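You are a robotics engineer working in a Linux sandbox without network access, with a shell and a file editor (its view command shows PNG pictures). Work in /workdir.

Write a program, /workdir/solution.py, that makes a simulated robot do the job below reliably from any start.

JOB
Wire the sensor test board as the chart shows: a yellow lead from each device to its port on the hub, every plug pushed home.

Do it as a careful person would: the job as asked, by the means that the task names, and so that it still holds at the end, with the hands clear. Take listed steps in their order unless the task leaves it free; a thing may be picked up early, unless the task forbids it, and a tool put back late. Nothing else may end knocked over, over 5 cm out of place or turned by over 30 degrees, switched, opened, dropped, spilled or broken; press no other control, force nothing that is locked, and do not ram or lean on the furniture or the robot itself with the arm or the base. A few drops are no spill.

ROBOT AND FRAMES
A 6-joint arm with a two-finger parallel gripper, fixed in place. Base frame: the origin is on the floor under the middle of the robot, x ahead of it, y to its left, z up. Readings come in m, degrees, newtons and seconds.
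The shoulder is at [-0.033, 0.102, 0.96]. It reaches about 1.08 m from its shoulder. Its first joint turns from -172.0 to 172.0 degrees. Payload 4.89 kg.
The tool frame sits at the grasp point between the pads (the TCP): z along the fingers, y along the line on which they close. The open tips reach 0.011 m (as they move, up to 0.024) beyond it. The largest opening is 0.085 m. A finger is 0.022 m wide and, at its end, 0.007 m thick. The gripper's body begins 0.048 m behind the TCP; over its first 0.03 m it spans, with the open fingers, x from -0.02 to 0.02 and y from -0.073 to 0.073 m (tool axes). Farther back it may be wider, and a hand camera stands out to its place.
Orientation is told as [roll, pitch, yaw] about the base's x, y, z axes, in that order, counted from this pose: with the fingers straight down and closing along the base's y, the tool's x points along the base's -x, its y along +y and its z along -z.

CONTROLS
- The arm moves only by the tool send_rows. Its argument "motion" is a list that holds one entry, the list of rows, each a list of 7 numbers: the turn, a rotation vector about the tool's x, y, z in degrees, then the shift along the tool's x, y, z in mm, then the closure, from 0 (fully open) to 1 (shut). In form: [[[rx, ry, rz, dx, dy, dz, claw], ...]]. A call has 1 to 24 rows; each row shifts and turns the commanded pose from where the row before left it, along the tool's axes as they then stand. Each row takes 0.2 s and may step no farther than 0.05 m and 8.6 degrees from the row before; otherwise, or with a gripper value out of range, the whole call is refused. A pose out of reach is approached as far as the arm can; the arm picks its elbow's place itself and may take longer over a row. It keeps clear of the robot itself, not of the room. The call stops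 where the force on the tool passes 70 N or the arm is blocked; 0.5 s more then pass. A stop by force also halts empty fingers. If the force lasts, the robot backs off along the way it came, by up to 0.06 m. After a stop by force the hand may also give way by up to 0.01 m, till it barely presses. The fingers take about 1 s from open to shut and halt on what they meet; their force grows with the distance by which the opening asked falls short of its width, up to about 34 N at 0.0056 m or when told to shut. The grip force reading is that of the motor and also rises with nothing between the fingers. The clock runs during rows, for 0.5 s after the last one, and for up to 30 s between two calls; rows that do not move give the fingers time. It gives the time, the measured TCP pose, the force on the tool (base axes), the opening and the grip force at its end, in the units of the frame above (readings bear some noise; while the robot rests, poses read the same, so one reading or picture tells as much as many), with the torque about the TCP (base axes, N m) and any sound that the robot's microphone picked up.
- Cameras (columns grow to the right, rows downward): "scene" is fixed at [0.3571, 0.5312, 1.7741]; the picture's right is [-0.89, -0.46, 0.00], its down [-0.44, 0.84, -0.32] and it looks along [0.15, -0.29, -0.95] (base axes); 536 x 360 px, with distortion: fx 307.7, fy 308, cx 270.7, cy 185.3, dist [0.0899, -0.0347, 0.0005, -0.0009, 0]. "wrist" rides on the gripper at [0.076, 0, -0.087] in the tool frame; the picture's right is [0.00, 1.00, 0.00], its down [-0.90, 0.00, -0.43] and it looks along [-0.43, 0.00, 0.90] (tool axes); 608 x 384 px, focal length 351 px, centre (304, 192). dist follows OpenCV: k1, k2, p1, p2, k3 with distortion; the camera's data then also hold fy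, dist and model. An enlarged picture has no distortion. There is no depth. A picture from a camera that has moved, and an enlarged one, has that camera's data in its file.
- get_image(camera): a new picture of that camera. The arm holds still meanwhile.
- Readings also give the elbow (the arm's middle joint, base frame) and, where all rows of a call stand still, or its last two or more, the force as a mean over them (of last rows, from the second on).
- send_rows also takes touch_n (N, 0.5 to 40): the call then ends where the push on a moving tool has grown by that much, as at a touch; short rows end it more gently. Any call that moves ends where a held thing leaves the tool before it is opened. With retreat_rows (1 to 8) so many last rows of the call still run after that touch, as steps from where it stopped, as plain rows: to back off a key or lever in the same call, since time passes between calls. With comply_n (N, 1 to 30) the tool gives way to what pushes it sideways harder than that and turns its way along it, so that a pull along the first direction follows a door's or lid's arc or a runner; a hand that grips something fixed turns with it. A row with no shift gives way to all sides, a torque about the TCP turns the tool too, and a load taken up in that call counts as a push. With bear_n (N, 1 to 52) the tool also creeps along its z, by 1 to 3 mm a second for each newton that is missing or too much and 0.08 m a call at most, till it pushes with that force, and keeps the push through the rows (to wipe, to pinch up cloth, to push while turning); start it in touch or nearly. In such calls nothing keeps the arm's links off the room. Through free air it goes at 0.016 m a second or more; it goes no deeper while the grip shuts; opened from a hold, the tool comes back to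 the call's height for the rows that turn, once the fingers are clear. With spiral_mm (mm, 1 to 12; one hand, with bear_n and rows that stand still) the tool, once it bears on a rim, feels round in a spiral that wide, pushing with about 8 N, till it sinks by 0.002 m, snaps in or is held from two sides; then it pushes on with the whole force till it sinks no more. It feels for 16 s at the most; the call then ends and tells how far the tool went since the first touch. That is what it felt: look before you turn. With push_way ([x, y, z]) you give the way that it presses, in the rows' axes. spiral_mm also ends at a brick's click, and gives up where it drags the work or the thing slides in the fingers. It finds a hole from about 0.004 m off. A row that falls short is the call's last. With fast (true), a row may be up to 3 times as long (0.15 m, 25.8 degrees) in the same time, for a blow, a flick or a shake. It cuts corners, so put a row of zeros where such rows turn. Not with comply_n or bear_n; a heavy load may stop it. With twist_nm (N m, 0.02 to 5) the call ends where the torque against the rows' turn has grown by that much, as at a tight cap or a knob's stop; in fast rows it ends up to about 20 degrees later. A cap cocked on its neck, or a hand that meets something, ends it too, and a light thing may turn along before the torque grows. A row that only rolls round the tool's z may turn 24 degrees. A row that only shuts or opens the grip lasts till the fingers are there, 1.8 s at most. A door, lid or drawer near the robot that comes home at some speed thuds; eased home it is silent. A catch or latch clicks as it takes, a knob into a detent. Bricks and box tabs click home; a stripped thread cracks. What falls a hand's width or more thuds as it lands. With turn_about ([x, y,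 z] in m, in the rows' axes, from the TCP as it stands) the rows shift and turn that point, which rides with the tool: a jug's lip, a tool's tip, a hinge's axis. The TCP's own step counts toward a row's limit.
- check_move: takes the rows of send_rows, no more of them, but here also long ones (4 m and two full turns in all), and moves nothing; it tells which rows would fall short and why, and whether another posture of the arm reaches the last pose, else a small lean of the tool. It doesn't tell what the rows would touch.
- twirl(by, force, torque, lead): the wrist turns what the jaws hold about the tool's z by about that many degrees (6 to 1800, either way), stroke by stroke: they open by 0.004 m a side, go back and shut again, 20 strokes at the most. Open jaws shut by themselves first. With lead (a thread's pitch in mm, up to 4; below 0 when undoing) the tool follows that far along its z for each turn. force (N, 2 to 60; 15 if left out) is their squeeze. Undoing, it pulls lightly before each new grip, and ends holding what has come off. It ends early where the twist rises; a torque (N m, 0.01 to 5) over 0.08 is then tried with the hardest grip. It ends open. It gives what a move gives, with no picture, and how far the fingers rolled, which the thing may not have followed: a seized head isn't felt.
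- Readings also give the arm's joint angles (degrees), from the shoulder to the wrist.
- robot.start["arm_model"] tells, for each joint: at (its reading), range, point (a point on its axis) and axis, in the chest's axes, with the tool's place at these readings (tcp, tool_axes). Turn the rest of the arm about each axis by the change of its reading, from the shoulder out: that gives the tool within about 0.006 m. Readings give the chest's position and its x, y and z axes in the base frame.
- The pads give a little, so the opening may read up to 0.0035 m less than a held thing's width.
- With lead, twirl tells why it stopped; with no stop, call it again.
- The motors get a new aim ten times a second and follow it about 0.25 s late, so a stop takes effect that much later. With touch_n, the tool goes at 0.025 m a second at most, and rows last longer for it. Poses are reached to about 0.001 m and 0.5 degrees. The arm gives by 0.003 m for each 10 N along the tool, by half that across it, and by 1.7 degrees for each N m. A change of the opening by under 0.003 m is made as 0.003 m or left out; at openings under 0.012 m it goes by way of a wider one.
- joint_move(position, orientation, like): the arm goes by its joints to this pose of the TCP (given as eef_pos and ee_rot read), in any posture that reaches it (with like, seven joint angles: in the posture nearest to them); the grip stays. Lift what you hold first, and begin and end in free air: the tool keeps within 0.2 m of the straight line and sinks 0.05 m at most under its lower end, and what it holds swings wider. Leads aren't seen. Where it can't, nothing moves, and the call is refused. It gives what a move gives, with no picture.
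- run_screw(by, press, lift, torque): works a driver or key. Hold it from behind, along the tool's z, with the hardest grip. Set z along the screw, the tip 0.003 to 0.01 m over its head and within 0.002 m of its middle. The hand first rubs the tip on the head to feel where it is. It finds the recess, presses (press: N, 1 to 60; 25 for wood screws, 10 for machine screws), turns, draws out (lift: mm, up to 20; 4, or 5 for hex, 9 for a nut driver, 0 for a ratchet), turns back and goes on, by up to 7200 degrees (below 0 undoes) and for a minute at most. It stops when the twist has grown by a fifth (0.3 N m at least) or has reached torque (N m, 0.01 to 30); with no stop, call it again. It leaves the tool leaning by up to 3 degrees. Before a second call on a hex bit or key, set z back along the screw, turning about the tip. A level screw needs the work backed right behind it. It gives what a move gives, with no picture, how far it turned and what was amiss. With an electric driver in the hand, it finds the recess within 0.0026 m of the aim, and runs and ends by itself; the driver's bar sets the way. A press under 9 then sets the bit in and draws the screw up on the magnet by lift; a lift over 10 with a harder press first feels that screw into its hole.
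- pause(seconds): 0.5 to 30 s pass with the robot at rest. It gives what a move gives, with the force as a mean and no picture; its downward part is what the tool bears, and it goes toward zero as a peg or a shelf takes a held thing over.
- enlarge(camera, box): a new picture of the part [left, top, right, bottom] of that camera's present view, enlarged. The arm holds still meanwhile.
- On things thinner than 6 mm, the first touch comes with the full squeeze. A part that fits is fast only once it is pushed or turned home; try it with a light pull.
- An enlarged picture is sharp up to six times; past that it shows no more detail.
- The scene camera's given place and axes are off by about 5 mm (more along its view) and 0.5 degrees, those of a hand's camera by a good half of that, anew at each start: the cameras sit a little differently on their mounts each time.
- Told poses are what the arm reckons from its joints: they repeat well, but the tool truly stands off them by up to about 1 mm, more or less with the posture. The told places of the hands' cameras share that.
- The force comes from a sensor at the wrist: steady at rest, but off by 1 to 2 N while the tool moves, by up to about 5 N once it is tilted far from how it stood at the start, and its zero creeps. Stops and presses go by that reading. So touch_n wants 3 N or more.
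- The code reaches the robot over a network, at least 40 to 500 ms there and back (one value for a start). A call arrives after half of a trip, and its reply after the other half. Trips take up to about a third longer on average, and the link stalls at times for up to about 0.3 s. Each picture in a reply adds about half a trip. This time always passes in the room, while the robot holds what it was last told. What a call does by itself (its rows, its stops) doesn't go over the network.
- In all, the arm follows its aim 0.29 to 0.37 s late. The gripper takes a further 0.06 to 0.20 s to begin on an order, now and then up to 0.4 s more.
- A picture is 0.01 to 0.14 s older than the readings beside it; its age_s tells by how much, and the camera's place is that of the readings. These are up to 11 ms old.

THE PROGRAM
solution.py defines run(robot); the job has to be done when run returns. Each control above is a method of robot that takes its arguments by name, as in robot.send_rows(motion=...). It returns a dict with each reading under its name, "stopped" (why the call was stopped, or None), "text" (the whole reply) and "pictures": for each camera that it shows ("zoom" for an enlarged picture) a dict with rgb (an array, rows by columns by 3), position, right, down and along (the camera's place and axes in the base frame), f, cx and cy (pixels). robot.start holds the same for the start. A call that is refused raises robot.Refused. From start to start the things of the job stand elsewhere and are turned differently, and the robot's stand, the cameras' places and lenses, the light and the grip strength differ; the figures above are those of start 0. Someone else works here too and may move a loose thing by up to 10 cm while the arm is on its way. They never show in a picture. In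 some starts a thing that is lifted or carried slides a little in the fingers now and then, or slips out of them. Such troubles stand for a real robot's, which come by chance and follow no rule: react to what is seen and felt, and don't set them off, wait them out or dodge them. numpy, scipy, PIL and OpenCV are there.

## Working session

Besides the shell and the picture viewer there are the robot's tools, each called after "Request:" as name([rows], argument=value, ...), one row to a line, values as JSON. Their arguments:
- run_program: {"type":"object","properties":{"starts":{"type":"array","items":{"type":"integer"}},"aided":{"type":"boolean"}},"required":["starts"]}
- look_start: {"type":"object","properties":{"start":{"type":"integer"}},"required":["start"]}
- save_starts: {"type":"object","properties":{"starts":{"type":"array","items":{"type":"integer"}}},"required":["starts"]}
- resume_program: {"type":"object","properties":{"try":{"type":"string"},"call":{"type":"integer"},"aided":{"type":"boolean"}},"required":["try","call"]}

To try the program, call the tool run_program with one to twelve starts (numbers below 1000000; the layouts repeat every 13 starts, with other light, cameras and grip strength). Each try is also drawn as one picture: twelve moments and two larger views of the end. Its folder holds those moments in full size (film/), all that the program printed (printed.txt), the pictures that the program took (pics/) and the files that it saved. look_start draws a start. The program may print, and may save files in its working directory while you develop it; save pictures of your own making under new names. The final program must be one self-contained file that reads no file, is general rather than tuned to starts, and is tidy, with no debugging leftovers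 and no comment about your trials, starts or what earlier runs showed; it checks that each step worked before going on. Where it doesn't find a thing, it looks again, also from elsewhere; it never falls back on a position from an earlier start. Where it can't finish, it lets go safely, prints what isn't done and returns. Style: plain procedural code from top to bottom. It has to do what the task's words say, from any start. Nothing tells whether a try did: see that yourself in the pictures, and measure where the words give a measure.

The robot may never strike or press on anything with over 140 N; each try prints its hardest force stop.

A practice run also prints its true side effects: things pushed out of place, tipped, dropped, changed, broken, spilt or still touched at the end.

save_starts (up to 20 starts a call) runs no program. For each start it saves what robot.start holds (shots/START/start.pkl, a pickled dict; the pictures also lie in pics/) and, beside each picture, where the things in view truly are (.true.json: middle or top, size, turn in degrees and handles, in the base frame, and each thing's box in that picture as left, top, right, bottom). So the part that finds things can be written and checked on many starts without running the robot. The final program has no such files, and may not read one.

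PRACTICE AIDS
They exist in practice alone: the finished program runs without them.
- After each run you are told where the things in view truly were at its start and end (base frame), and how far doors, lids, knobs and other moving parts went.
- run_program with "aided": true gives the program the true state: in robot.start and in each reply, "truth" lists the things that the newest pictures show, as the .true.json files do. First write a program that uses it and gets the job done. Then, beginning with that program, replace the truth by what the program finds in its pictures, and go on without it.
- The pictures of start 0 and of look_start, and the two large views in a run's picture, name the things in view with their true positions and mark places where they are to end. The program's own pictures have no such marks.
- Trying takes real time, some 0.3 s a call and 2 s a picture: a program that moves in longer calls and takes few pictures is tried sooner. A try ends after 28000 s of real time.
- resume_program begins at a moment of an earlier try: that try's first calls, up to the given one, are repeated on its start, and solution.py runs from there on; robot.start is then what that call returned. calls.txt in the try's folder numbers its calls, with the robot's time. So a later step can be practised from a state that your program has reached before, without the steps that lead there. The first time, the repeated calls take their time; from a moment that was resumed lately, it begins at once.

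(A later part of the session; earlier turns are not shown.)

```bash
cd /workdir; cat src/e_work.py | head -420
```

```text
# ---------------------------------------------------------------- looking for plugs

def heading_yaw(way):
    """The hand's yaw that puts the camera on the given side."""
    return np.degrees(np.arctan2(-way[1], -way[0]))


def loose(plugs):
    return [p for p in plugs if all(np.linalg.norm(p.face - socket_at(name)) > 0.012 for name in S.seated)]


def inspect(place, yaw, span, distance=0.27):
    """The loose plugs round a place, from two views."""
    poses = vantage(place, yaw, 18, distance, 125, (-0.22 * distance, 0.22 * distance))
    views = []
    for pose in sorted(poses, key=lambda pose: np.linalg.norm(pose[0] - S.at)):
        travel(*pose, headroom=0.14)
        views.append(look(place, span))
    plugs = loose(find_plugs(views))
    log('found', [(*np.round(to_board(p.face) * 100).astype(int).tolist(), round(np.degrees(np.arctan2(p.way[1], p.way[0]))), round(np.degrees(np.arcsin(-p.way[2]))), round(p.score, 2)) for p in plugs])
    return plugs


def scan_side(side):
    """Look over the table on one side of the board; keep its picture and the plugs that lie flat there."""
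    middle = on_board(0.04, side * 0.27, RADIUS - SOCKET_HEIGHT)
    travel(*vantage(middle, side * 75, 15, 0.42, 120)[0])
    view = look(middle, 0.75)
    view.gap = cv2.distanceTransform(np.uint8(view.yellow < 0.5), cv2.DIST_L2, 3)
    view.plugs = [p for p in find_plugs([view]) if side * to_board(p.face)[1] > 0.12]
    S.sides[side] = view
    log("side", side, [tuple(np.round(to_board(p.face)[:2] * 100).astype(int).tolist()) for p in view.plugs])
    return view.plugs


def clutter(points):
    """How close points on the table are to the leads that were last seen there, from 0 to 1."""
    gaps = [sample(view.gap, project(view, points), 1e3) * ((points - view.at) @ view.axes[:, 2]) / view.f
            for view in S.sides.values()]
    return np.exp(-np.min(gaps, axis=0) / 0.015)


# ---------------------------------------------------------------- planning

def in_hand(slant):
    """Face and way, in the tool frame, of a plug that is gripped at a slant to the fingers."""
    s, c = np.sin(np.radians(slant)), np.cos(np.radians(slant))
    way, inward = np.array([s, 0, c]), np.sign(slant) * np.array([c, 0, -s])
    corners = np.array([[-FINGER_HALF, 0, FINGER_TIP], [FINGER_HALF, 0, FINGER_TIP]])
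    return ((corners @ inward).min() + 0.0058) * inward + ((corners @ way).max() + 0.0035) * way, way


def poses_for(face, way, hold, rolls):
    """Tool poses, rolled about a plug's axis, that have the plug in the given hold."""
    level = unit(np.cross(way, UP)) if abs(way[2]) < 0.9999 else np.array([0.0, 1.0, 0.0])
    rolls = np.radians(np.asarray(rolls))[:, None]
    closing = np.cos(rolls) * level + np.sin(rolls) * np.cross(way, level)
    outside = np.stack([np.broadcast_to(way, closing.shape), closing, np.cross(way, closing)], -1)
    axes = outside @ np.array([hold[1], [0, 1, 0], np.cross(hold[1], [0, 1, 0])])
    return face - axes @ hold[0], axes


def grips(plug, slant, others):
    """Tool poses that grip a plug at a slant, with their costs."""
    rolls = np.array([0, 5, -5, 10, -10, 15, -15, 25, -25, 45, -45, 70, -70, 90])
    at, axes = poses_for(plug.face, plug.way, in_hand(slant), np.concatenate([rolls, rolls + 180]))
    points, radii, _ = body_points(at, axes, JAWS)
    lift = np.clip(0.0006 - (room_at(points[:, :12]) - radii[:12]).min(-1), 0, 0.003)
    at = at + lift[:, None] * UP
    cost = strain(at, axes, JAWS, others, 0.001) + 0.5 * strain(at + 0.06 * UP, axes, JAWS)
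    return at, axes, cost + 2 * axes[:, 2, 1] ** 2 + 250 * lift


def insertions(hold, name, toward):
    """Tool poses that have a held plug home in a socket, with their costs. The cord should leave toward a place."""
    at, axes = poses_for(socket_at(name) + SEAT * UP, -UP, hold, range(0, 360, 10))
    cost = strain(at, axes, 0.022, slack=0.001) + 0.5 * strain(at + 0.1 * UP, axes, 0.022)
    away = unit((axes[:, :, 2] + 1e-6 * axes[:, :, 0]) * [1, 1, 0])
    eyes = at + axes @ (LENS + 0.02 * LENS_AXES[:, 2])
    cost += sum(0.5 * np.exp(-np.linalg.norm(eyes - socket_at(n) - 0.06 * UP, axis=1) / 0.03) for n in S.seated)
    cost += 0.6 * (np.arccos(np.clip(away @ unit((toward - socket_at(name)) * [1, 1, 0]), -1, 1)) / (np.pi / 2)) ** 2
    return at, axes, cost


def plan_grip(plug, others, name=None, toward=None):
    """The cheapest grip of a plug, for a socket or else just to move it: its cost and the tool pose."""
    best = (np.inf, None)
    for slant in (25, 30, 35, 40, 45, 52, -35, -45) if name else (45, 60, 75, 90, 105, -60, -75, -90):
        at, axes, cost = grips(plug, slant, others)
        if name and np.isfinite(cost.min()):
            cost += insertions(in_hand(slant), name, toward)[2].min() + abs(slant) / 25 + 0.5 * (slant < 0)
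        elif not name:
            cost += axes[:, 2, 2] + 1
        if cost.min() < best[0]:
            best = (cost.min(), (at[cost.argmin()], axes[cost.argmin()]))
    return best


def lying(face, way):
    """A plug as it would lie flat there."""
    on_plate = np.all(np.abs(to_board(face)[:2]) < (0.15, 0.2))
    face = np.array([*face[:2], S.table + RADIUS + on_plate * PLATE_HEIGHT])
    return SimpleNamespace(face=face, way=way, middle=face - 0.017 * way)


def crowding(plug):
    """How much is in the way of a plug that is to lie there."""
    line = plug.face + np.linspace(0.02, -0.07, 7)[:, None] * plug.way
    return clutter(line).mean() + np.exp(-(room_at(line + 0.03 * UP).min() - 0.01) / 0.008)


def landing(port, side):
    """Where to set down a lead's free plug while its other plug goes into the port."""
    best = (np.inf, None)
    for heading in np.radians(np.arange(0, 360, 10)):
        way = direction(heading, 0)
        plug = lying(socket_at(port) + 0.25 * way, way)
        x, y, _ = to_board(plug.face)
        if abs(x + 0.01) < 0.1:
            cost = 2 * crowding(plug) + 60 * x ** 2 + 3 * (side * y < 0) + sum(
                2 * np.exp(-np.linalg.norm(plug.face - tried) / 0.05) for tried in S.landings)
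            cost += min(grips(plug, slant, [])[2].min() + slant / 25 for slant in (35, 45, 52))
            if cost < best[0]:
                best = (cost, plug.face)
    if best[1] is None:
        raise Trouble("there is no room to lay the lead out")
    log("landing", round(best[0], 2), np.round(to_board(best[1]), 3))
    S.landings.append(best[1])
    return best[1]


# ---------------------------------------------------------------- gripping and plugging in

def take(plug, pose):
    """Grip a plug with the tool in the given pose, and lift it a little."""
    at, axes = pose
    face, way = (plug.face - at) @ axes, plug.way @ axes
    log("grip slant", round(np.degrees(np.arctan2(way[0], way[2]))), np.round(angles_of(axes, at)), np.round(to_board(plug.face), 3), np.round(plug.way, 2))
    if abs(0.085 * (1 - S.claw) - JAWS) > 0.001:
        set_grip(JAWS)
    back = unit(UP - 0.6 * axes[:, 2])
    travel(at + 0.035 * back, axes, headroom=0.14)
    view = look(plug.middle, 0.09)
    close = fit_plug([view], plug.face, plug.way)
    log("recheck", close and (round(close.score, 2), np.round((close.middle - plug.middle) * 1000, 1)))
    if close is None or close.score < 0.6 or np.linalg.norm(close.middle - plug.middle) > 0.004:
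        raise Trouble("the plug is no longer where it was seen")
    at = at + close.middle - plug.middle
    glide([(at + 0.008 * back, axes), (at + 0.003 * back, axes), (at, axes)], step=0.01)
    set_grip(0)
    log("closed", S.reply["grip_width"], S.reply["contact_force"])
    S.held = (face * [1, 0, 1], way)
    S.stray = plug.middle
    glide([(at + 0.03 * UP, axes)], step=0.012)
    if not holding():
        raise Trouble("the plug was missed")


def measure_hold(view):
    """Where the held plug sits between the fingers, from the edges of its band and body in a picture."""
    face, way = S.held
    slant = np.arctan2(way[0], way[2])
    slide, side, turn = (v.reshape(-1, 1) for v in np.meshgrid(
        np.arange(-0.01, 0.0101, 0.00025), np.arange(-0.004, 0.0041, 0.001), np.radians(np.arange(-24, 25, 2))))
    ways = np.hstack([np.sin(slant + turn), 0 * turn, np.cos(slant + turn)])
    faces = face + 0.015 * (ways - way) + slide * way + side * np.cross([0, 1, 0], way)
    fronts = np.cross([0, 1, 0], ways) * np.sign(np.cross([0, 1, 0], way) @ (LENS - face))
    arc = np.radians(np.linspace(-36, 36, 5))[:, None]
    rim = 0.007 * (np.cos(arc) * fronts[:, None] + np.sin(arc) * [0, 1, 0])
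    pixels_per_mm = view.f / 130
    red = cv2.GaussianBlur(np.log(view.rgb[..., 0] + 8), (0, 0), 0.35 * pixels_per_mm)
    rise = np.gradient(red, axis=0) * pixels_per_mm * (-1 if (way @ LENS_AXES)[1] > 0 else 1)
    steps = [sample(rise, project(view, view.tool_at + ((faces - s * ways)[:, None] + rim) @ view.tool_axes.T), 0).mean(-1)
             for s in EDGES]
    band = np.minimum(-steps[0], 1) + np.minimum(steps[1], 1)
    score = band + np.minimum(np.abs(steps[2]), 0.5) - 0.03 * ((slide / 0.004) ** 2 + (side / 0.0012) ** 2 + (turn / 0.14) ** 2)[:, 0]
    k = score.argmax()
    log("hold", np.round([slide[k, 0] * 1000, side[k, 0] * 1000, np.degrees(turn[k, 0])], 1), np.round([v[k] for v in steps], 2))
    keep("hold", (view, S.held, (faces[k], ways[k])))
    if band[k] < 0.3:
        raise Trouble("the plug is not seen between the fingers")
    S.held = (faces[k], ways[k])


def see_socket(view, name):
    """The socket's place as this picture shows it, or as surveyed if its hole does not stand out."""
    step = 0.0002
    grid = plane_grid(socket_at(name), np.eye(3)[0], np.eye(3)[1], (0.008, 0.008), step)
    patch = plane_grid(np.zeros(3), np.eye(3)[0], np.eye(3)[1], (0.0055, 0.0055), step)
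    hole = np.clip((np.linalg.norm(patch, axis=-1) - 0.0031) / 0.0005 + 0.5, 0, 1)
    score, place = best_match(flatten(view, view.rgb.mean(2), grid), hole)
    log("hole", round(score, 2), np.round((grid[place] - socket_at(name)) * 1000, 1))
    return grid[place] if score > 0.75 else socket_at(name)


def push_home(at, axes):
    """Lower the held plug to where it would be home and push; tells whether it snapped in."""
    glide([(at + 0.013 * UP, axes)], step=0.008)
    S.heard = ""
    glide([(at - 0.008 * UP, axes)], step=0.002, touch_n=12)
    log("touch", np.round((S.at - at) * 1000, 1), S.heard)
    if 0.0075 < S.at[2] - at[2] < 0.014:
        note(S.robot.send_rows(motion=[[[0, 0, 0, 0, 0, 0, 1.0]] * 3], bear_n=21, spiral_mm=4,
                               push_way=[float(v) for v in -UP @ S.axes]))
        log("SPIRAL", np.round((S.at - at) * 1000, 1), S.reply["stopped"][:50], S.heard)
    for force in (22, 31):
        if "snap" not in S.heard and S.at[2] - at[2] < 0.0075:
            glide([(S.at - 0.0007 * force * UP, axes)], step=0.002, touch_n=force)
            log("pushed", force, np.round((S.at - at) * 1000, 1), S.heard)
    return "snap" in S.heard


def withdraw():
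    """Open the fingers a little and draw them back from the plug."""
    glide([(S.at + 0.0005 * UP, S.axes)])
    set_grip(JAWS)
    S.held = None
    back = -S.axes[:, 2]
    glide([(S.at + 0.02 * back + 0.01 * UP, S.axes), (S.at + 0.06 * back + 0.06 * UP, S.axes)], step=0.015)


def plug_in(name, toward):
    """Push the held plug home, let go and withdraw."""
    tried = []
    for attempt in range(4):
        places, turns, cost = insertions(S.held, name, toward)
        cost += sum(np.clip(turns[:, :, 1] @ closing - 0.8, 0, 1) * 5 for closing in tried[1:])
        if not np.isfinite(cost.min()):
            raise Trouble("the plug cannot be brought to its socket as it is held")
        at, axes = places[cost.argmin()], turns[cost.argmin()]
        log("insert", name, round(cost.min(), 2), np.round(angles_of(axes, at)))
        if attempt == 1:
            glide([(at + 0.024 * UP, axes)], step=0.008)
        else:
            aside = 0.012 * axes[:, 1] * (0, 0, 1, -1)[attempt]
            travel(at + 0.024 * UP + aside, axes, headroom=0.11)
            glide([(at + 0.024 * UP, axes)], step=0.008) if attempt else None
        view = look(socket_at(name) + 0.028 * UP, 0.125)
        measure_hold(view)
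        places, turns = poses_for(see_socket(view, name) + SEAT * UP, -UP, S.held, range(0, 360, 2))
        k = dot(turns[:, :, 1], axes[:, 1]).argmax()
        if push_home(places[k], turns[k]):
            S.seated.append(name)
            S.stray = None
            withdraw()
            return
        snap("failed")
        tried.append(axes[:, 1])
        glide([(S.at + 0.015 * UP, S.axes)], step=0.005)
    raise Trouble("the plug did not go home")


def lay_out(name, spot):
    """Lift the whole lead, set its free plug down at the spot and lead the held one toward its socket."""
    at, axes, cost = insertions(S.held, name, spot)
    at, axes = at[cost.argmin()], axes[cost.argmin()]
    grip = at - socket_at(name)
    inward = unit((socket_at(name) - spot) * [1, 1, 0])
    travel(spot + grip + 0.03 * inward + 0.32 * UP, axes, headroom=0.32)
    note(S.robot.pause(seconds=1.0))
    glide([(spot + grip + out * inward + up * UP, axes) for out, up in ((0.03, 0.25), (0.11, 0.225))]
          + [(at + 0.1 * UP, axes)], step=0.02)
    if not holding():
        raise Trouble("the plug slipped out of the fingers")


def put_down(choices):
    """Lay the held plug flat at the best of the given places, and let go."""
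    options = []
    now = S.axes @ S.held[1]
    for plug in choices:
        at, axes = poses_for(plug.face + 0.001 * UP, plug.way, S.held, (0, 180))
        cost = strain(at, axes, JAWS, slack=0.003) + 1 - axes[:, :, 1] @ S.axes[:, 1] + 0.5 * (1 - plug.way @ now)
        cost += 3 * crowding(plug) + 2 * np.linalg.norm(plug.face - S.at)
        if np.isfinite(cost.min()):
            farther = lying(plug.face - 0.025 * plug.way, plug.way)
            cost += min(9, *(grips(plug, slant, [])[2].min() + grips(farther, slant, [])[2].min() + slant / 25 for slant in (35, 45)))
            options.append((cost.min(), at[cost.argmin()], axes[cost.argmin()], plug))
    if not options:
        raise Trouble("there is no place to lay the plug")
    cost, at, axes, plug = min(options, key=lambda option: option[0])
    log("PUT DOWN", round(cost, 2), np.round(to_board(plug.face), 3), np.round(plug.way, 2))
    travel(at + 0.02 * UP, axes, headroom=0.06)
    glide([(at, axes)], step=0.004, touch_n=5)
    withdraw()
    S.stray = plug.middle
    return plug


def beside_board(side):
    """Places for a loose lead's plug next to the board."""
    return [lying(on_board(x, side * y), spin(S.yaw) @ direction(np.radians(heading * side), 0))
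            for x, y, heading in product((-0.07, -0.02, 0.03, 0.08), (0.17, 0.22, 0.26), (-40, -65, -90))]


def round_socket(name):
    """Places for the free plug of a lead that is in this socket."""
    ways = direction(np.radians(np.arange(0, 360, 12)), 0)
    places = [lying(socket_at(name) + far * way, way) for way in ways for far in (0.2, 0.25)]
    return [p for p in places if abs(to_board(p.face)[0]) < 0.1 and abs(to_board(p.face)[1]) > 0.16]


def pick_up(plug, others, name, toward, places):
    """Grip a plug so that it can go into the socket; one that lies badly is first moved to one of the places."""
    for _ in range(3):
        pose = plan_grip(plug, others, name, toward)[1]
        if pose:
            return take(plug, pose)
        pose = plan_grip(plug, others)[1]
        if pose is None:
            break
        take(plug, pose)
        laid = put_down(places)
        plug, others = nearest(inspect(laid.middle, heading_yaw(laid.way), 0.22), laid.middle, 0.08)
    S.shunned.append(plug.middle)
    raise Trouble("the plug cannot be gripped where it lies")


def nearest(plugs, place, within):
    """The plug nearest to a place, and the others."""
    plugs = sorted(plugs, key=lambda p: np.linalg.norm(p.middle - place))
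    if not plugs or np.linalg.norm(plugs[0].middle - place) > within:
        raise Trouble("the plug is no longer where it was seen")
    return plugs[0], plugs[1:]


def search(first, wanted):
    """Look at the first place and then all over the board until wanted plugs show; gives those and all seen."""
    places = [on_board(x, y, -0.02) for y in (0.1, -0.1, 0.28, -0.28) for x in (-0.07, 0.1)]
    places.sort(key=lambda place: np.linalg.norm(place - (S.origin if first is None else first)))
    for place in places if first is None else [np.array([*first[:2], S.table + 0.015]), *places]:
        plugs = inspect(place, -80 * np.sign(to_board(place)[1]), 0.4, 0.32)
        if any(wanted(p) for p in plugs):
            return [p for p in plugs if wanted(p)], plugs
    return [], []


def start_lead(port, side):
    """Take a loose lead, lay it out toward the given side and push its first plug into the port."""
    def fresh(plug):
        return all(np.linalg.norm(plug.middle - place) > 0.01 for place in S.shunned)

    plugs = []
    if S.stray is not None and np.all(np.abs(to_board(S.stray)[:2]) < (0.25, 0.25)):
        plugs = [p for p in inspect(np.array([*S.stray[:2], S.table + 0.015]), -80 * side, 0.45, 0.33)
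                 if fresh(p) and abs(to_board(p.face)[1]) < 0.2]
    for where in (side, -side):
        plugs = plugs or [p for p in scan_side(where) if fresh(p)]
    plugs = plugs or search(S.stray, fresh)[0]
    if not plugs:
        S.shunned.clear()
        raise Trouble("no loose lead was found")
    spot = landing(port, side)
    plug = min(plugs, key=lambda p: min(plan_grip(p, [q for q in plugs if q is not p], port, spot)[0], 5)
               + 8 * np.linalg.norm(p.face - spot))
    plug, others = nearest(inspect(plug.middle, heading_yaw(plug.way), 0.18), plug.middle, 0.03)
    pick_up(plug, others, port, spot, beside_board(np.sign(to_board(plug.face)[1])))
    lay_out(port, spot)
    plug_in(port, spot)
    S.stray = spot


def finish_lead(name, anchor):
    """Find the free plug of the lead that is in the anchor socket, and push it into the named one."""
    def doubt(plug):
        out = (plug.face - socket_at(anchor)) * [1, 1, 0]
        rested = any(np.linalg.norm(plug.middle - p.middle) < 0.008 and plug.way @ p.way > 0.9
                     for view in S.sides.values() for p in view.plugs)
        beyond = abs(to_board(plug.face)[1]) > 0.2
        return 5 * rested + 5 * (np.linalg.norm(out) > 0.345) + beyond * (1 - plug.way @ unit(out))

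    wanted, plugs = search(S.stray, lambda p: doubt(p) < 1.3)
    snap("lying")
    if not wanted:
        raise Trouble("the lead's free plug was not found")
    plug = min(wanted, key=doubt)
    pick_up(plug, [p for p in plugs if p is not plug], name, socket_at(anchor), round_socket(anchor))
    plug_in(name, socket_at(anchor))


def check_plugs():
    """Look at the plugs from two sides, and strike those from the list that do not sit at their depth."""
    S.popped = False
    shares = []
    for yaw, pitch in ((0, 8), (85, 8), (-85, 8)):
        travel(*vantage(S.origin + 0.02 * UP, np.degrees(S.yaw) + yaw, pitch, 0.42, 110)[0])
        view = look(S.origin + 0.02 * UP, 0.48)
        row = []
        for name in S.seated:
            front = unit((view.at - socket_at(name)) * [1, 1, 0])
            rim = 0.007 * np.array([spin(angle) @ front for angle in (-0.6, 0, 0.6)])
            points = socket_at(name) + rim + np.array([0.011, 0.014, 0.02])[:, None, None] * UP
            row.append(sample(view.yellow, project(view, points)).mean(1).min())
        shares.append(row)
    log("check", S.seated, np.round(shares, 1).tolist())
    missing = [name for name, seen in zip(S.seated, np.transpose(shares)) if np.sum(seen < 0.4) >= 2]
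    S.seated = [name for name in S.seated if name not in missing]
    S.stray = socket_at(missing[0]) if missing else S.stray


def let_go():
    """After trouble: set down what the hand still holds, open it and rise."""
    if S.held and not holding():
        S.stray = S.at
    elif S.held:
        side = 1 if to_board(S.at)[1] > 0 else -1
        S.stray = on_board(0, side * 0.15, PLATE_HEIGHT - SOCKET_HEIGHT)
        at, axes = poses_for(S.stray + 0.02 * UP, -UP, S.held, range(0, 360, 10))
        cost = np.minimum(strain(at, axes, JAWS), 9) - axes[:, :, 1] @ S.axes[:, 1]
        glide(route((at[cost.argmin()] + 0.01 * UP, axes[cost.argmin()]), 0.11))
        glide([(S.at - 0.025 * UP, S.axes)], step=0.004, touch_n=5)
    withdraw()


def wire(device, port):
    """Connect a device to its port, with fresh tries after trouble."""
    side = np.sign(PORTS[port][1] if abs(PORTS[port][1]) > 0.04 else DEVICES[device][1] or PORTS[port][1])
    S.landings = []
    for _ in range(8):
        try:
```

```bash
cd /workdir; cat src/e_work.py | tail -n +421; cat src/z_main.py src/zz_debug.py src/z_probe.py build.py
```

```text
            if port not in S.seated and device not in S.seated:
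                start_lead(port, side)
            for name, anchor in ((device, port), (port, device)):
                if name not in S.seated:
                    finish_lead(name, anchor)
            return
        except Trouble as trouble:
            log("TROUBLE", trouble)
            snap("trouble")
            let_go()
            if S.popped:
                check_plugs()


def run(robot):
    S.robot, S.chest, S.focal = robot, np.array(robot.start["chest position"]), robot.start["pictures"]["wrist"]["f"]
    S.table, S.origin, S.chart = S.chest[2] - 0.22, None, None
    S.mount, S.balance = np.zeros(6), np.ones(3)
    S.claw, S.held, S.heard, S.popped = 0.0, None, "", False
    S.seated, S.sides, S.shunned, S.stray = [], {}, [], None
    note(robot.start)
    S.aim = (S.at, S.axes)
    pairs = {}
    try:
        survey_board()
        pairs = read_chart()
        dump()
        set_grip(JAWS)
        scan_side(-1)
        order = sorted(pairs, key=lambda device: (-abs(PORTS[pairs[device]][1]), abs(DEVICES[device][1]) > 0.05, -DEVICES[device][0]))
        for _ in range(3):
            for device in order:
                if device not in S.seated or pairs[device] not in S.seated:
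                    log("=====", device)
                    dump(f"S{S.reply['time_s']:04.0f}.pkl")
                    wire(device, pairs[device])
                    if S.popped:
                        check_plugs()
            check_plugs()
            if len(S.seated) == 2 * len(DEVICES):
                break
    except Trouble as trouble:
        print("Stopped:", trouble)
        let_go()
    for device in DEVICES:
        if device not in S.seated or pairs[device] not in S.seated:
            print("Not done: the lead of", device)
    print("\n" * 3, "SEATED", len(S.seated))


def log(*a):
    print(f"[{S.reply['time_s'] if hasattr(S, 'reply') else 0:.0f}]", *a, flush=True)


def dump(name='S.pkl'):
    import pickle
    pickle.dump({k: v for k, v in vars(S).items() if k != 'robot'}, open(name, 'wb'))


def snap(tag):
    from PIL import Image
    p = S.robot.start['pictures']['scene']
    d = S.origin - p['position']; z = d @ p['along']
    u = p['cx'] + p['f'] * (d @ p['right']) / z; v = p['cy'] + p['f'] * (d @ p['down']) / z; w = p['f'] * 0.4 / z
    r = S.robot.enlarge(camera='scene', box=[max(0, int(u - w)), max(0, int(v - w * .67)), min(536, int(u + w)), min(360, int(v + w * .67))])
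    Image.fromarray(r['pictures']['zoom']['rgb']).save(f"s{S.reply['time_s']:04.0f}_{tag}.png")


def keep(tag, data):
    import pickle
    pickle.dump(data, open(f"k{S.reply['time_s']:04.0f}_{tag}.pkl", 'wb'))
def run(robot):
    import pickle
    vars(S).update(pickle.load(open('/workdir/runs/015_start0/S.pkl','rb')))
    S.robot=robot; S.claw=1.0; note(robot.start); S.aim=(S.at,S.axes)
    at0,axes=S.aim
    f0=np.array(robot.pause(seconds=0.5)['contact_force'])
    for off in ((0,0),(1,0),(-1,0),(0,1),(0,-1),(2,0),(-2,0),(0,2),(0,-2),(0,0)):
        at=at0+[off[0]/1000,off[1]/1000,-0.0197]
        glide([(at+0.013*UP,axes)],step=0.004); S.heard=''
        out=[]
        for d in (0.006,0.003,0.0,-0.0015,-0.003,-0.0045):
            glide([(at+d*UP,axes)],step=0.002)
            out.append("%.1f(%.0f %.0f %.0f)"%((S.at-at)[2]*1000,*(S.reply['contact_force']-f0)))
            if 'snap' in S.heard: break
        print(off,*out,S.heard.strip(),np.round((S.at-at0)[:2]*1000,1))
        glide([(at+0.013*UP,axes)],step=0.003)
import sys,glob,re
main=sys.argv[1]
parts=sorted(glob.glob('/workdir/src/[a-y]_*.py'))
s=''.join(open(p).read() for p in parts)+open('/workdir/src/'+main).read()
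s+=open('/workdir/src/zz_debug.py').read()
open('/workdir/solution.py','w').write(s)
```

```bash
cd /workdir; sed -n 1,225p runs/018_start0/printed.txt | cut -c1-220
```

```text
[32] chart 0.8 [0.864 0.239 0.863] 0 [0.12 0.08 0.09 0.13 0.07 0.1  0.1  0.01]
[39] side -1 [(-4, -22), (6, -23), (0, -23), (19, -27), (15, -26), (10, -24)]
[39] ===== BELT
[47] side 1.0 [(0, 23), (4, 23), (12, 24), (9, 25), (-7, 26), (-3, 26), (25, 22)]
[47] landing 2.71 [ 0.022  0.316 -0.031]
[53] found [(0, 23, -3, -96, 0, 0.98), (-7, 26, -3, -89, 0, 0.98), (-3, 26, -3, -89, 0, 0.98), (-5, 26, 3, -89, 0, 0.63)]
[53] grip slant 35 [91. 55.  0.] [-0.034  0.259 -0.031] [ 0.02 -1.   -0.  ]
[58] recheck (0.97, array([0.3, 0.1, 0. ]))
[62] closed 0.014 [0.9, -0.2, -0.8]
[76] insert 1 0.07 [ 90. -35.   0.]
[78] hold [ 0.8 -1.  -2. ] [-0.89  0.56  0.63]
[78] hole 0.98 [ 0.2 -0.2  0. ]
[82] touch [0.6 0.9 4.7] 
[84] pushed 22 [0.9 0.9 0.2] snap
[97] drift [ 0.2 -1.2  3.3]
[100] found [(0, 23, -3, -96, 0, 0.88), (9, 25, -3, -105, 0, 0.87), (12, 24, -3, -104, 0, 0.87), (21, 23, -3, -103, 0, 0.87), (1, 31, -3, 109, 10, 0.71), (6, 26, 8, -75, 51, 0.56)]
[100] grip slant 25 [-63.  55.   9.] [ 0.013  0.306 -0.033] [-0.32  0.93 -0.17]
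[107] recheck (0.83, array([ 0.2,  0.3, -0. ]))
[111] closed 0.014 [-1.5, -2.6, 6.6]
[112] insert BELT 0.16 [120. -25.   0.]
[121] hold [-0.5  0.   2. ] [-0.89  0.67  0.64]
[121] hole 0.85 [ 0.  -0.2  0. ]
[125] touch [ 1.6 -0.3  5.3] 
[128] pushed 22 [ 1.8 -0.8  1.4] snap
[133] ===== NEST B
[137] drift [ 3.2 -1.6  3.3]
[137] side 1.0 [(2, 24), (4, 23), (8, 25), (12, 24), (25, 22)]
[137] landing 2.04 [-0.065  0.312 -0.031]
[143] found [(4, 23, -3, -96, 0, 0.98), (2, 24, -3, -85, 0, 0.98)]
[143] grip slant 35 [95. 55. -0.] [ 0.015  0.239 -0.031] [ 0.09 -1.   -0.  ]
[147] recheck (0.97, array([-0.1, -0. ,  0. ]))
[151] closed 0.014 [0.3, 0.2, -1.0]
[165] insert 5 0.18 [ 70. -35.   0.]
[167] hold [ 1.  0. -2.] [-0.81  0.62  0.6 ]
[167] hole -0.19 [ 2.6 -2.6  0. ]
[171] touch [0.9 0.4 4.7] 
[174] pushed 22 [1.  0.3 0.5] snap
[189] found [(9, 25, -3, -105, 0, 0.89), (7, 32, -3, 59, 0, 0.89), (12, 24, -3, -105, 0, 0.88)]
[189] grip slant 45 [-116.   45.    7.] [ 0.068  0.317 -0.031] [ 0.52  0.85 -0.  ]
[194] recheck (0.97, array([ 0.2, -0.2,  0. ]))
[199] closed 0.014 [0.0, -0.2, 2.3]
[200] insert NEST B 0.35 [160. -45.   0.]
[211] hold [ 0.3  0.  -2. ] [-0.97  0.49  0.72]
[211] hole 0.83 [0.4 0.  0. ]
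[215] touch [1.1 0.2 4.7] 
[218] pushed 22 [1.1 0.3 0.5] snap
[223] ===== GATE
[233] drift [ 4.4 -0.1 -0. ]
[233] side -1.0 [(-4, -22), (10, -24), (0, -23), (6, -23), (19, -27), (15, -26)]
[233] landing 2.77 [-0.108 -0.301 -0.031]
[239] found [(-4, -22, -3, 79, 0, 0.98), (0, -23, -3, 79, 0, 0.98), (-2, -23, 3, 78, -2, 0.63)]
[239] grip slant 35 [-101.   55.    0.] [-0.035 -0.222 -0.031] [ 0.2   0.98 -0.  ]
[244] recheck (0.97, array([ 0.1, -0.2,  0. ]))
[248] closed 0.014 [-0.5, -0.5, 3.4]
[261] insert 8 0.32 [-60. -35.   0.]
[263] hold [ 0.  0. -2.] [-0.89  0.63  0.59]
[263] hole 0.98 [-0.2  0.   0. ]
[268] touch [0.9 0.3 4.6] 
[270] pushed 22 [0.9 0.6 0.3] snap
[282] drift [-0.7  1.4  2.6]
[284] found [(-3, -35, -3, -90, 0, 0.9), (6, -23, -3, 75, 0, 0.87)]
[284] grip slant 35 [90. 55.  0.] [-0.028 -0.352 -0.031] [ 0. -1. -0.]
[289] recheck (0.97, array([-0.2, -0.2,  0. ]))
[293] closed 0.014 [-0.1, -0.4, -0.5]
[295] insert GATE 0.05 [-40. -35.   0.]
[305] hold [1. 0. 0.] [-0.91  0.72  0.58]
[305] hole 0.95 [0. 0. 0.]
[309] touch [1.2 0.3 4.4] 
[312] pushed 22 [0.7 0.8 0.1] snap
[317] ===== CLAMP
[321] drift [-1.6  3.9  5.6]
[321] side -1.0 [(10, -24), (6, -23), (18, -27)]
[321] landing 2.63 [-0.021 -0.224 -0.031]
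[328] found [(10, -24, -3, 75, 0, 0.98), (6, -23, -3, 76, 0, 0.98), (7, -24, 3, 75, 0, 0.63)]
[328] grip slant 30 [-104.   60.    0.] [ 0.058 -0.232 -0.031] [ 0.25  0.97 -0.  ]
[332] recheck (0.97, array([ 0. , -0.3,  0. ]))
[336] closed 0.014 [0.1, -1.3, 3.9]
[338] route unfit [1 1 1 1 1 1 1 1 1 1 1 1 0 0]
[351] insert 2 1.33 [170. -30.  -0.]
[353] drift [  33.6  204.3 -113.4]
[353] hold [0. 0. 0.] [0. 0. 0.]
[353] TROUBLE the plug is not seen between the fingers
[353] route unfit [0 0 1 1 1 1 1 1 1 1 1 1 1 1 1 1 1 1 1 1 1 1 1 1 1 1 1 1 1 1 1 1 1 1 1 1 1
 1 1 1 1 1 1 1 1 1 1 1 1 1]
[382] found [(-7, -22, -3, -124, 0, 0.85), (2, -14, -3, 20, 5, 0.68), (-4, -6, 1, 158, 37, 0.58)]
[382] landing 3.63 [ 0.022 -0.228 -0.031]
[394] found []
[394] TROUBLE the plug is no longer where it was seen
[407] found [(-7, -22, -3, -124, 0, 0.83), (2, -14, -2, 19, 5, 0.69), (-4, -6, 1, 159, 38, 0.6)]
[407] landing 4.84 [-0.064 -0.213 -0.031]
[418] found []
[418] TROUBLE the plug is no longer where it was seen
[432] found [(-7, -22, -3, -124, 0, 0.85), (2, -14, -3, 20, 5, 0.68), (-4, -6, 1, 158, 37, 0.58)]
[432] landing 5.29 [-0.063  0.257 -0.031]
[443] found []
[443] TROUBLE the plug is no longer where it was seen
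[457] found [(-7, -22, -3, -124, 0, 0.87), (2, -14, -3, 19, 6, 0.68), (-4, -6, 1, 158, 37, 0.58)]
[457] landing 5.99 [ 0.022 -0.228 -0.031]
[471] found []
[471] TROUBLE the plug is no longer where it was seen
[484] found [(-7, -22, -3, -124, 0, 0.86), (2, -14, -3, 19, 6, 0.69), (-4, -6, 1, 158, 37, 0.59)]
[484] landing 6.13 [-0.021  0.268 -0.031]
[495] found []
[495] TROUBLE the plug is no longer where it was seen
[509] found [(-7, -22, -3, -124, 0, 0.86), (2, -14, -3, 20, 5, 0.7), (-4, -6, 1, 159, 38, 0.59)]
[509] landing 6.79 [ 0.065  0.268 -0.031]
[520] found []
[520] TROUBLE the plug is no longer where it was seen
[534] found [(-7, -22, -3, -124, 0, 0.86), (2, -14, -3, 19, 6, 0.69), (-4, -6, 1, 159, 38, 0.6)]
[534] landing 7.12 [-0.103  0.239 -0.031]
[546] found []
[546] TROUBLE the plug is no longer where it was seen
[553] ===== AIR
[559] found [(2, -14, -2, 20, 13, 0.82), (-7, -22, -3, -124, 0, 0.81)]
[559] landing 2.28 [-0.022  0.272 -0.031]
[568] found [(2, -14, -3, 21, 5, 0.87)]
[568] grip slant 40 [-169.   44.  -14.] [ 0.016 -0.144 -0.028] [ 0.93  0.36 -0.09]
[572] recheck (0.18, array([-4.6,  4.4,  0.2]))
[572] TROUBLE the plug is no longer where it was seen
[577] route unfit [0 0 1 1 1 1 1 1 1 1 1 1 1 1]
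[584] found [(2, -17, -2, -5, 1, 0.85), (-8, -22, -3, -128, 0, 0.81)]
[584] landing 3.21 [-0.065  0.268 -0.031]
[594] found [(2, -17, -3, -4, 2, 0.98)]
[594] grip slant -45 [ -4. -43.  -0.] [ 0.017 -0.175 -0.025] [ 1.   -0.08 -0.03]
[594] route unfit [1 1 1 1 1 1 1 1 1 1 1 1 1 1 1 1 1 1 1 1 1 1 1 0]
[602] recheck (0.9, array([-0.3, -0.4,  0. ]))
[607] closed 0.014 [-0.3, 0.3, 1.1]
[623] insert 6 0.85 [-80.  45.   0.]
[625] hold [ 2.3  0.  -2. ] [-1.11  0.3   0.7 ]
[625] hole 0.5 [ 0.8 -0.4  0. ]
[630] touch [1.  0.5 4.4] 
[632] pushed 22 [ 1.1  0.  -0.2] snap
[640] drift [ 1.2 -2.2  3.4]
[643] found [(3, 17, -3, 103, 25, 0.91), (9, 25, -3, -105, 0, 0.89)]
[643] grip slant 45 [-81.  20.  -5.] [ 0.026  0.173 -0.028] [-0.2   0.88 -0.43]
[648] recheck (0.97, array([-0.4,  0.1, -0.1]))
[652] closed 0.0024 [1.0, -2.1, 13.7]
[654] TROUBLE the plug was missed
[665] found [(12, 24, -3, -105, 0, 0.86), (2, 18, -3, 105, 19, 0.82), (-3, 6, 2, -119, 36, 0.71), (-9, 8, -3, -116, 60, 0.64)]
[665] grip slant 35 [-90.  34. -17.] [ 0.02   0.176 -0.026] [-0.24  0.91 -0.33]
[671] recheck (0.93, array([ 0.1, -0.1,  0. ]))
[675] closed 0.0136 [0.4, -1.0, 1.8]
[676] insert AIR 0.05 [-50. -35.   0.]
[682] hold [-4.5 -1.   4. ] [-0.8   0.55 -0.15]
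[682] hole 0.96 [ 0.  -0.4  0. ]
[686] touch [0.7 0.4 9.1] 
[698] SPIRAL [-4.   5.6  1. ] stopped in row 3: it sank and bears again, or is h 
[700] pushed 22 [-4.   6.3 -0.4] snap
[705] ===== NEST A
[711] drift [ 2.3  0.  -1.4]
[711] side 1.0 [(9, 25), (12, 24)]
[711] landing 2.69 [ 0.022  0.228 -0.031]
[717] found [(9, 25, -3, -105, 0, 0.98), (12, 24, -3, -105, 0, 0.98)]
[717] grip slant 45 [ 60.  43. -21.] [ 0.085  0.252 -0.031] [-0.26 -0.96 -0.  ]
[722] recheck (0.88, array([-0.2,  0.2,  0. ]))
[726] closed 0.014 [0.1, -0.1, 0.1]
[744] insert 3 1.38 [160. -45.   0.]
[746] hold [ 1.  0. -4.] [-0.53  0.31  0.41]
[746] hole 0.4 [ 0.2 -0.4  0. ]
[750] touch [1.5 0.5 5.2] 
[752] pushed 22 [ 1.8 -0.1  0.9] snap
[767] drift [ 2.2 -0.7  1.9]
[770] found [(-3, 19, -3, 88, 54, 0.68)]
[770] grip slant 25 [-92.  11.   0.] [-0.027  0.19  -0.028] [ 0.02  0.59 -0.8 ]
[774] recheck (0.96, array([ 0.2, -0.1,  0.2]))
[778] closed 0.014 [0.0, 0.1, 1.0]
[780] insert NEST A 0.15 [-110.  -25.    0.]
[783] hold [0.5 0.  0. ] [-1.06  0.97  0.37]
[783] hole 0.82 [ 0.2 -0.6  0. ]
[787] touch [0.7 1.1 4.8] 
[790] pushed 22 [1.  1.  0.7] snap
[796] ===== READY
[800] drift [0.7 2.1 3.8]
[800] side -1.0 [(15, -26), (19, -27)]
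[800] landing 2.02 [-0.022 -0.272 -0.031]
[806] found [(15, -26, -3, 74, 0, 0.98), (19, -27, -3, 74, 0, 0.98), (16, -27, 3, 74, 0, 0.62)]
[806] grip slant 35 [-106.   55.    0.] [ 0.146 -0.262 -0.031] [ 0.27  0.96 -0.  ]
[811] recheck (0.97, array([ 0. , -0.3,  0. ]))
[815] closed 0.014 [-0.3, -1.2, 4.1]
[832] insert 7 1.13 [-10. -35.   0.]
[834] hold [0. 1. 0.] [-0.92  0.76  0.17]
[834] hole 0.98 [ 0.2 -0.2  0. ]
[839] touch [0.3 0.7 5.1] 
[841] pushed 22 [0.3 0.5 0.8] snap
[852] drift [-2.7  0.1 -0.9]
[855] found [(3, -25, -3, -107, 0, 0.9)]
[855] grip slant 52 [70. 38. -6.] [ 0.031 -0.253 -0.031] [-0.28 -0.96  0.  ]
[859] recheck (0.97, array([-0.4, -0.2,  0. ]))
[864] closed 0.014 [-0.3, 0.4, -0.8]
[865] insert READY 0.39 [ 90. -52.  -0.]
[870] hold [ 0.5 -1.  -2. ] [-0.98  0.57  0.52]
[870] hole 0.88 [0.2 0.2 0. ]
[874] touch [0.7 0.9 4.9] 
[876] pushed 22 [ 0.5  0.5 -0.1] snap
[890] drift [-0.8 -2.3  1.6]
[902] check [1, 'BELT', 5, 'NEST B', 8, 'GATE', 6, 'AIR', 3, 'NEST A', 7, 'READY'] [[1.0, 0.8999999761581421, 0.800000011920929, 0.8999999761581421, 1.0, 1.0, 0.800000011920929, 1.0, 1.0, 1.0, 0.8999999761581421, 1.0], [
[902] ===== CLAMP
[906] side -1.0 []
[913] side 1.0 [(21, 23), (25, 22)]
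[913] landing 2.62 [-0.021 -0.224 -0.031]
[921] found [(21, 23, -3, -106, 0, 0.98), (25, 22, -3, -106, 0, 0.98)]
[921] grip slant 90 [74.  0.  0.] [ 0.208  0.232 -0.031] [-0.27 -0.96 -0.  ]
[926] recheck (0.97, array([0.1, 0.1, 0. ]))
[930] closed 0.014 [-0.1, 0.3, 0.9]
[932] PUT DOWN 2.42 [ 0.03   0.17  -0.027] [ 0. -1.  0.]
[948] found [(2, 17, -3, -116, 1, 0.98)]
[948] grip slant 25 [ 44.  63. -22.] [ 0.025  0.17  -0.025] [-0.44 -0.9  -0.01]
[952] recheck (0.96, array([ 0.1, -0. ,  0. ]))
[957] closed 0.014 [-2.1, 3.7, 0.0]
[976] insert 2 1.08 [-80. -25.   0.]
[978] hold [-6.  0. 12.] [-0.88 -0.02  0.03]
[978] hole 0.89 [0. 0. 0.]
[981] touch [ 0.2  3.  16.9] 
[984] TROUBLE the plug cannot be brought to its socket as it is held
[996] HEARD pop
[1001] drift [-1.2  0.8  2.7]
[1013] check [1, 'BELT', 5, 'NEST B', 8, 'GATE', 6, 'AIR', 3, 'NEST A', 7, 'READY'] [[1.0, 0.800000011920929, 1.0, 0.800000011920929, 0.8999999761581421, 1.0, 0.8999999761581421, 1.0, 0.0, 1.0, 0.800000011920929, 1.0], [
[1024] found [(-3, 6, 7, 147, 77, 0.69), (-9, 8, -3, -137, 69, 0.64), (-3, 2, 2, 180, 7, 0.64), (-3, 2, -5, -175, 45, 0.55)]
[1024] landing 3.59 [ 0.022 -0.228 -0.031]
[1040] found [(-3, 6, 1, -123, 31, 0.74)]
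[1040] TROUBLE the plug is no longer where it was seen
[1058] found [(-3, 6, 7, 149, 77, 0.69), (3, 6, 1, -74, 67, 0.67), (-3, 2, 2, -180, 6, 0.65), (-9, 10, -3, 108, 43, 0.62)]
[1058] landing 4.84 [-0.064 -0.213 -0.031]
[1075] found [(-3, 6, 1, -123, 28, 0.73)]
[1075] TROUBLE the plug is no longer where it was seen
```

```bash
cd /workdir; cat mont.py hold.py off.py; cd runs/018_start0; python3 ../../mont.py /workdir/v/m.png 3 0.9 s0284_lying.png s0353_trouble.png s0394_trouble.png s0643_lying.png s0654_trouble.png s0770_lying.png s0855_lying.png s0981_failed.png s1040_trouble.png
```

```text
import sys
from PIL import Image, ImageDraw
def mont(files,out,cols=2,scale=1.0):
    ims=[Image.open(f).convert('RGB') for f in files]
    w=int(max(i.width for i in ims)*scale);h=int(max(i.height for i in ims)*scale)
    W=Image.new('RGB',(w*cols,h*((len(ims)+cols-1)//cols)))
    for k,i in enumerate(ims):
        i=i.resize((int(i.width*scale),int(i.height*scale)),Image.LANCZOS)
        ImageDraw.Draw(i).text((2,2),files[k].split('/')[-1],fill=(255,0,255))
        W.paste(i,(w*(k%cols),h*(k//cols)))
    W.save(out)
if __name__=='__main__': mont(sys.argv[4:],sys.argv[1],int(sys.argv[2]),float(sys.argv[3]))
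import pickle,numpy as np,cv2,off,glob,sys
m=off.load()
ims=[]
fs=sorted(glob.glob(f'runs/{sys.argv[1]}/k*hold.pkl'))
fs=eval('fs['+sys.argv[2]+']')
for f in fs:
    v,h0,h1=pickle.load(open(f,'rb'))
    im=(255*(v.rgb/255)**0.65).astype(np.uint8).copy()
    face,way=h1; n=np.cross([0,1,0],way); ph=np.radians(np.linspace(-50,50,9))[:,None]
    for s in m.EDGES:
        P=face-s*way+0.007*(np.cos(ph)*n+np.sin(ph)*[0,1,0])
        for u in m.project(v,v.tool_at+P@v.tool_axes.T): cv2.circle(im,(int(u[0]),int(u[1])),1,(255,0,0),-1)
    u=m.project(v,v.tool_at+v.tool_axes@(face+0.009*way)); cv2.circle(im,(int(u[0]),int(u[1])),2,(0,255,0),-1)
    cv2.putText(im,f.split('/')[-1][:5],(4,14),0,0.5,(255,0,255),1)
    ims.append(im)
while len(ims)%3: ims.append(0*ims[0])
cv2.imwrite('v/m.png',np.vstack([np.hstack(ims[i:i+3]) for i in range(0,len(ims),3)])[...,::-1])
import json,pickle,numpy as np,importlib.util,cv2
from PIL import Image
def load(path='/workdir/solution.py'):
    sp=importlib.util.spec_from_file_location('sol',path); m=importlib.util.module_from_spec(sp); sp.loader.exec_module(m)
    vars(m.S).update(mount=np.zeros(6),focal=350.8,seated=[],chart=None,balance=np.ones(3),chest=np.array([0,0,.96]),claw=0.65,at=None,axes=None,aim=None); return m
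def pic(f):
    d=json.load(open(f[:-4]+'.json')); d['rgb']=np.array(Image.open(f).convert('RGB')); return d
def overlay(m,v,plugs,yellow=False):
    im=v.rgb.astype(np.uint8).copy()
    if yellow: im=np.repeat((m.yellow_of(v.rgb)*255).astype(np.uint8)[...,None],3,2)
    uv=np.indices(im.shape[:2])[::-1].reshape(2,-1).T+0.5; rays=m.sight_line(v,uv)
    for p in plugs:
        c=m.project(v,p.middle); near=np.linalg.norm(uv-c,axis=1)<v.f*0.035/np.linalg.norm(p.middle-v.at)
        if not near.any(): continue
        P=np.zeros(len(uv)); P[near]=m.draw_plug(v.at,rays[near],p.face,p.way,0.0002)[0]
        cs,_=cv2.findContours((P.reshape(im.shape[:2])>0.5).astype(np.uint8),cv2.RETR_LIST,cv2.CHAIN_APPROX_NONE)
        cv2.drawContours(im,cs,-1,(255,0,0),1); cv2.putText(im,'%.2f'%p.score,(int(c[0])+8,int(c[1])-8),0,0.4,(255,0,255),1)
    return im
```

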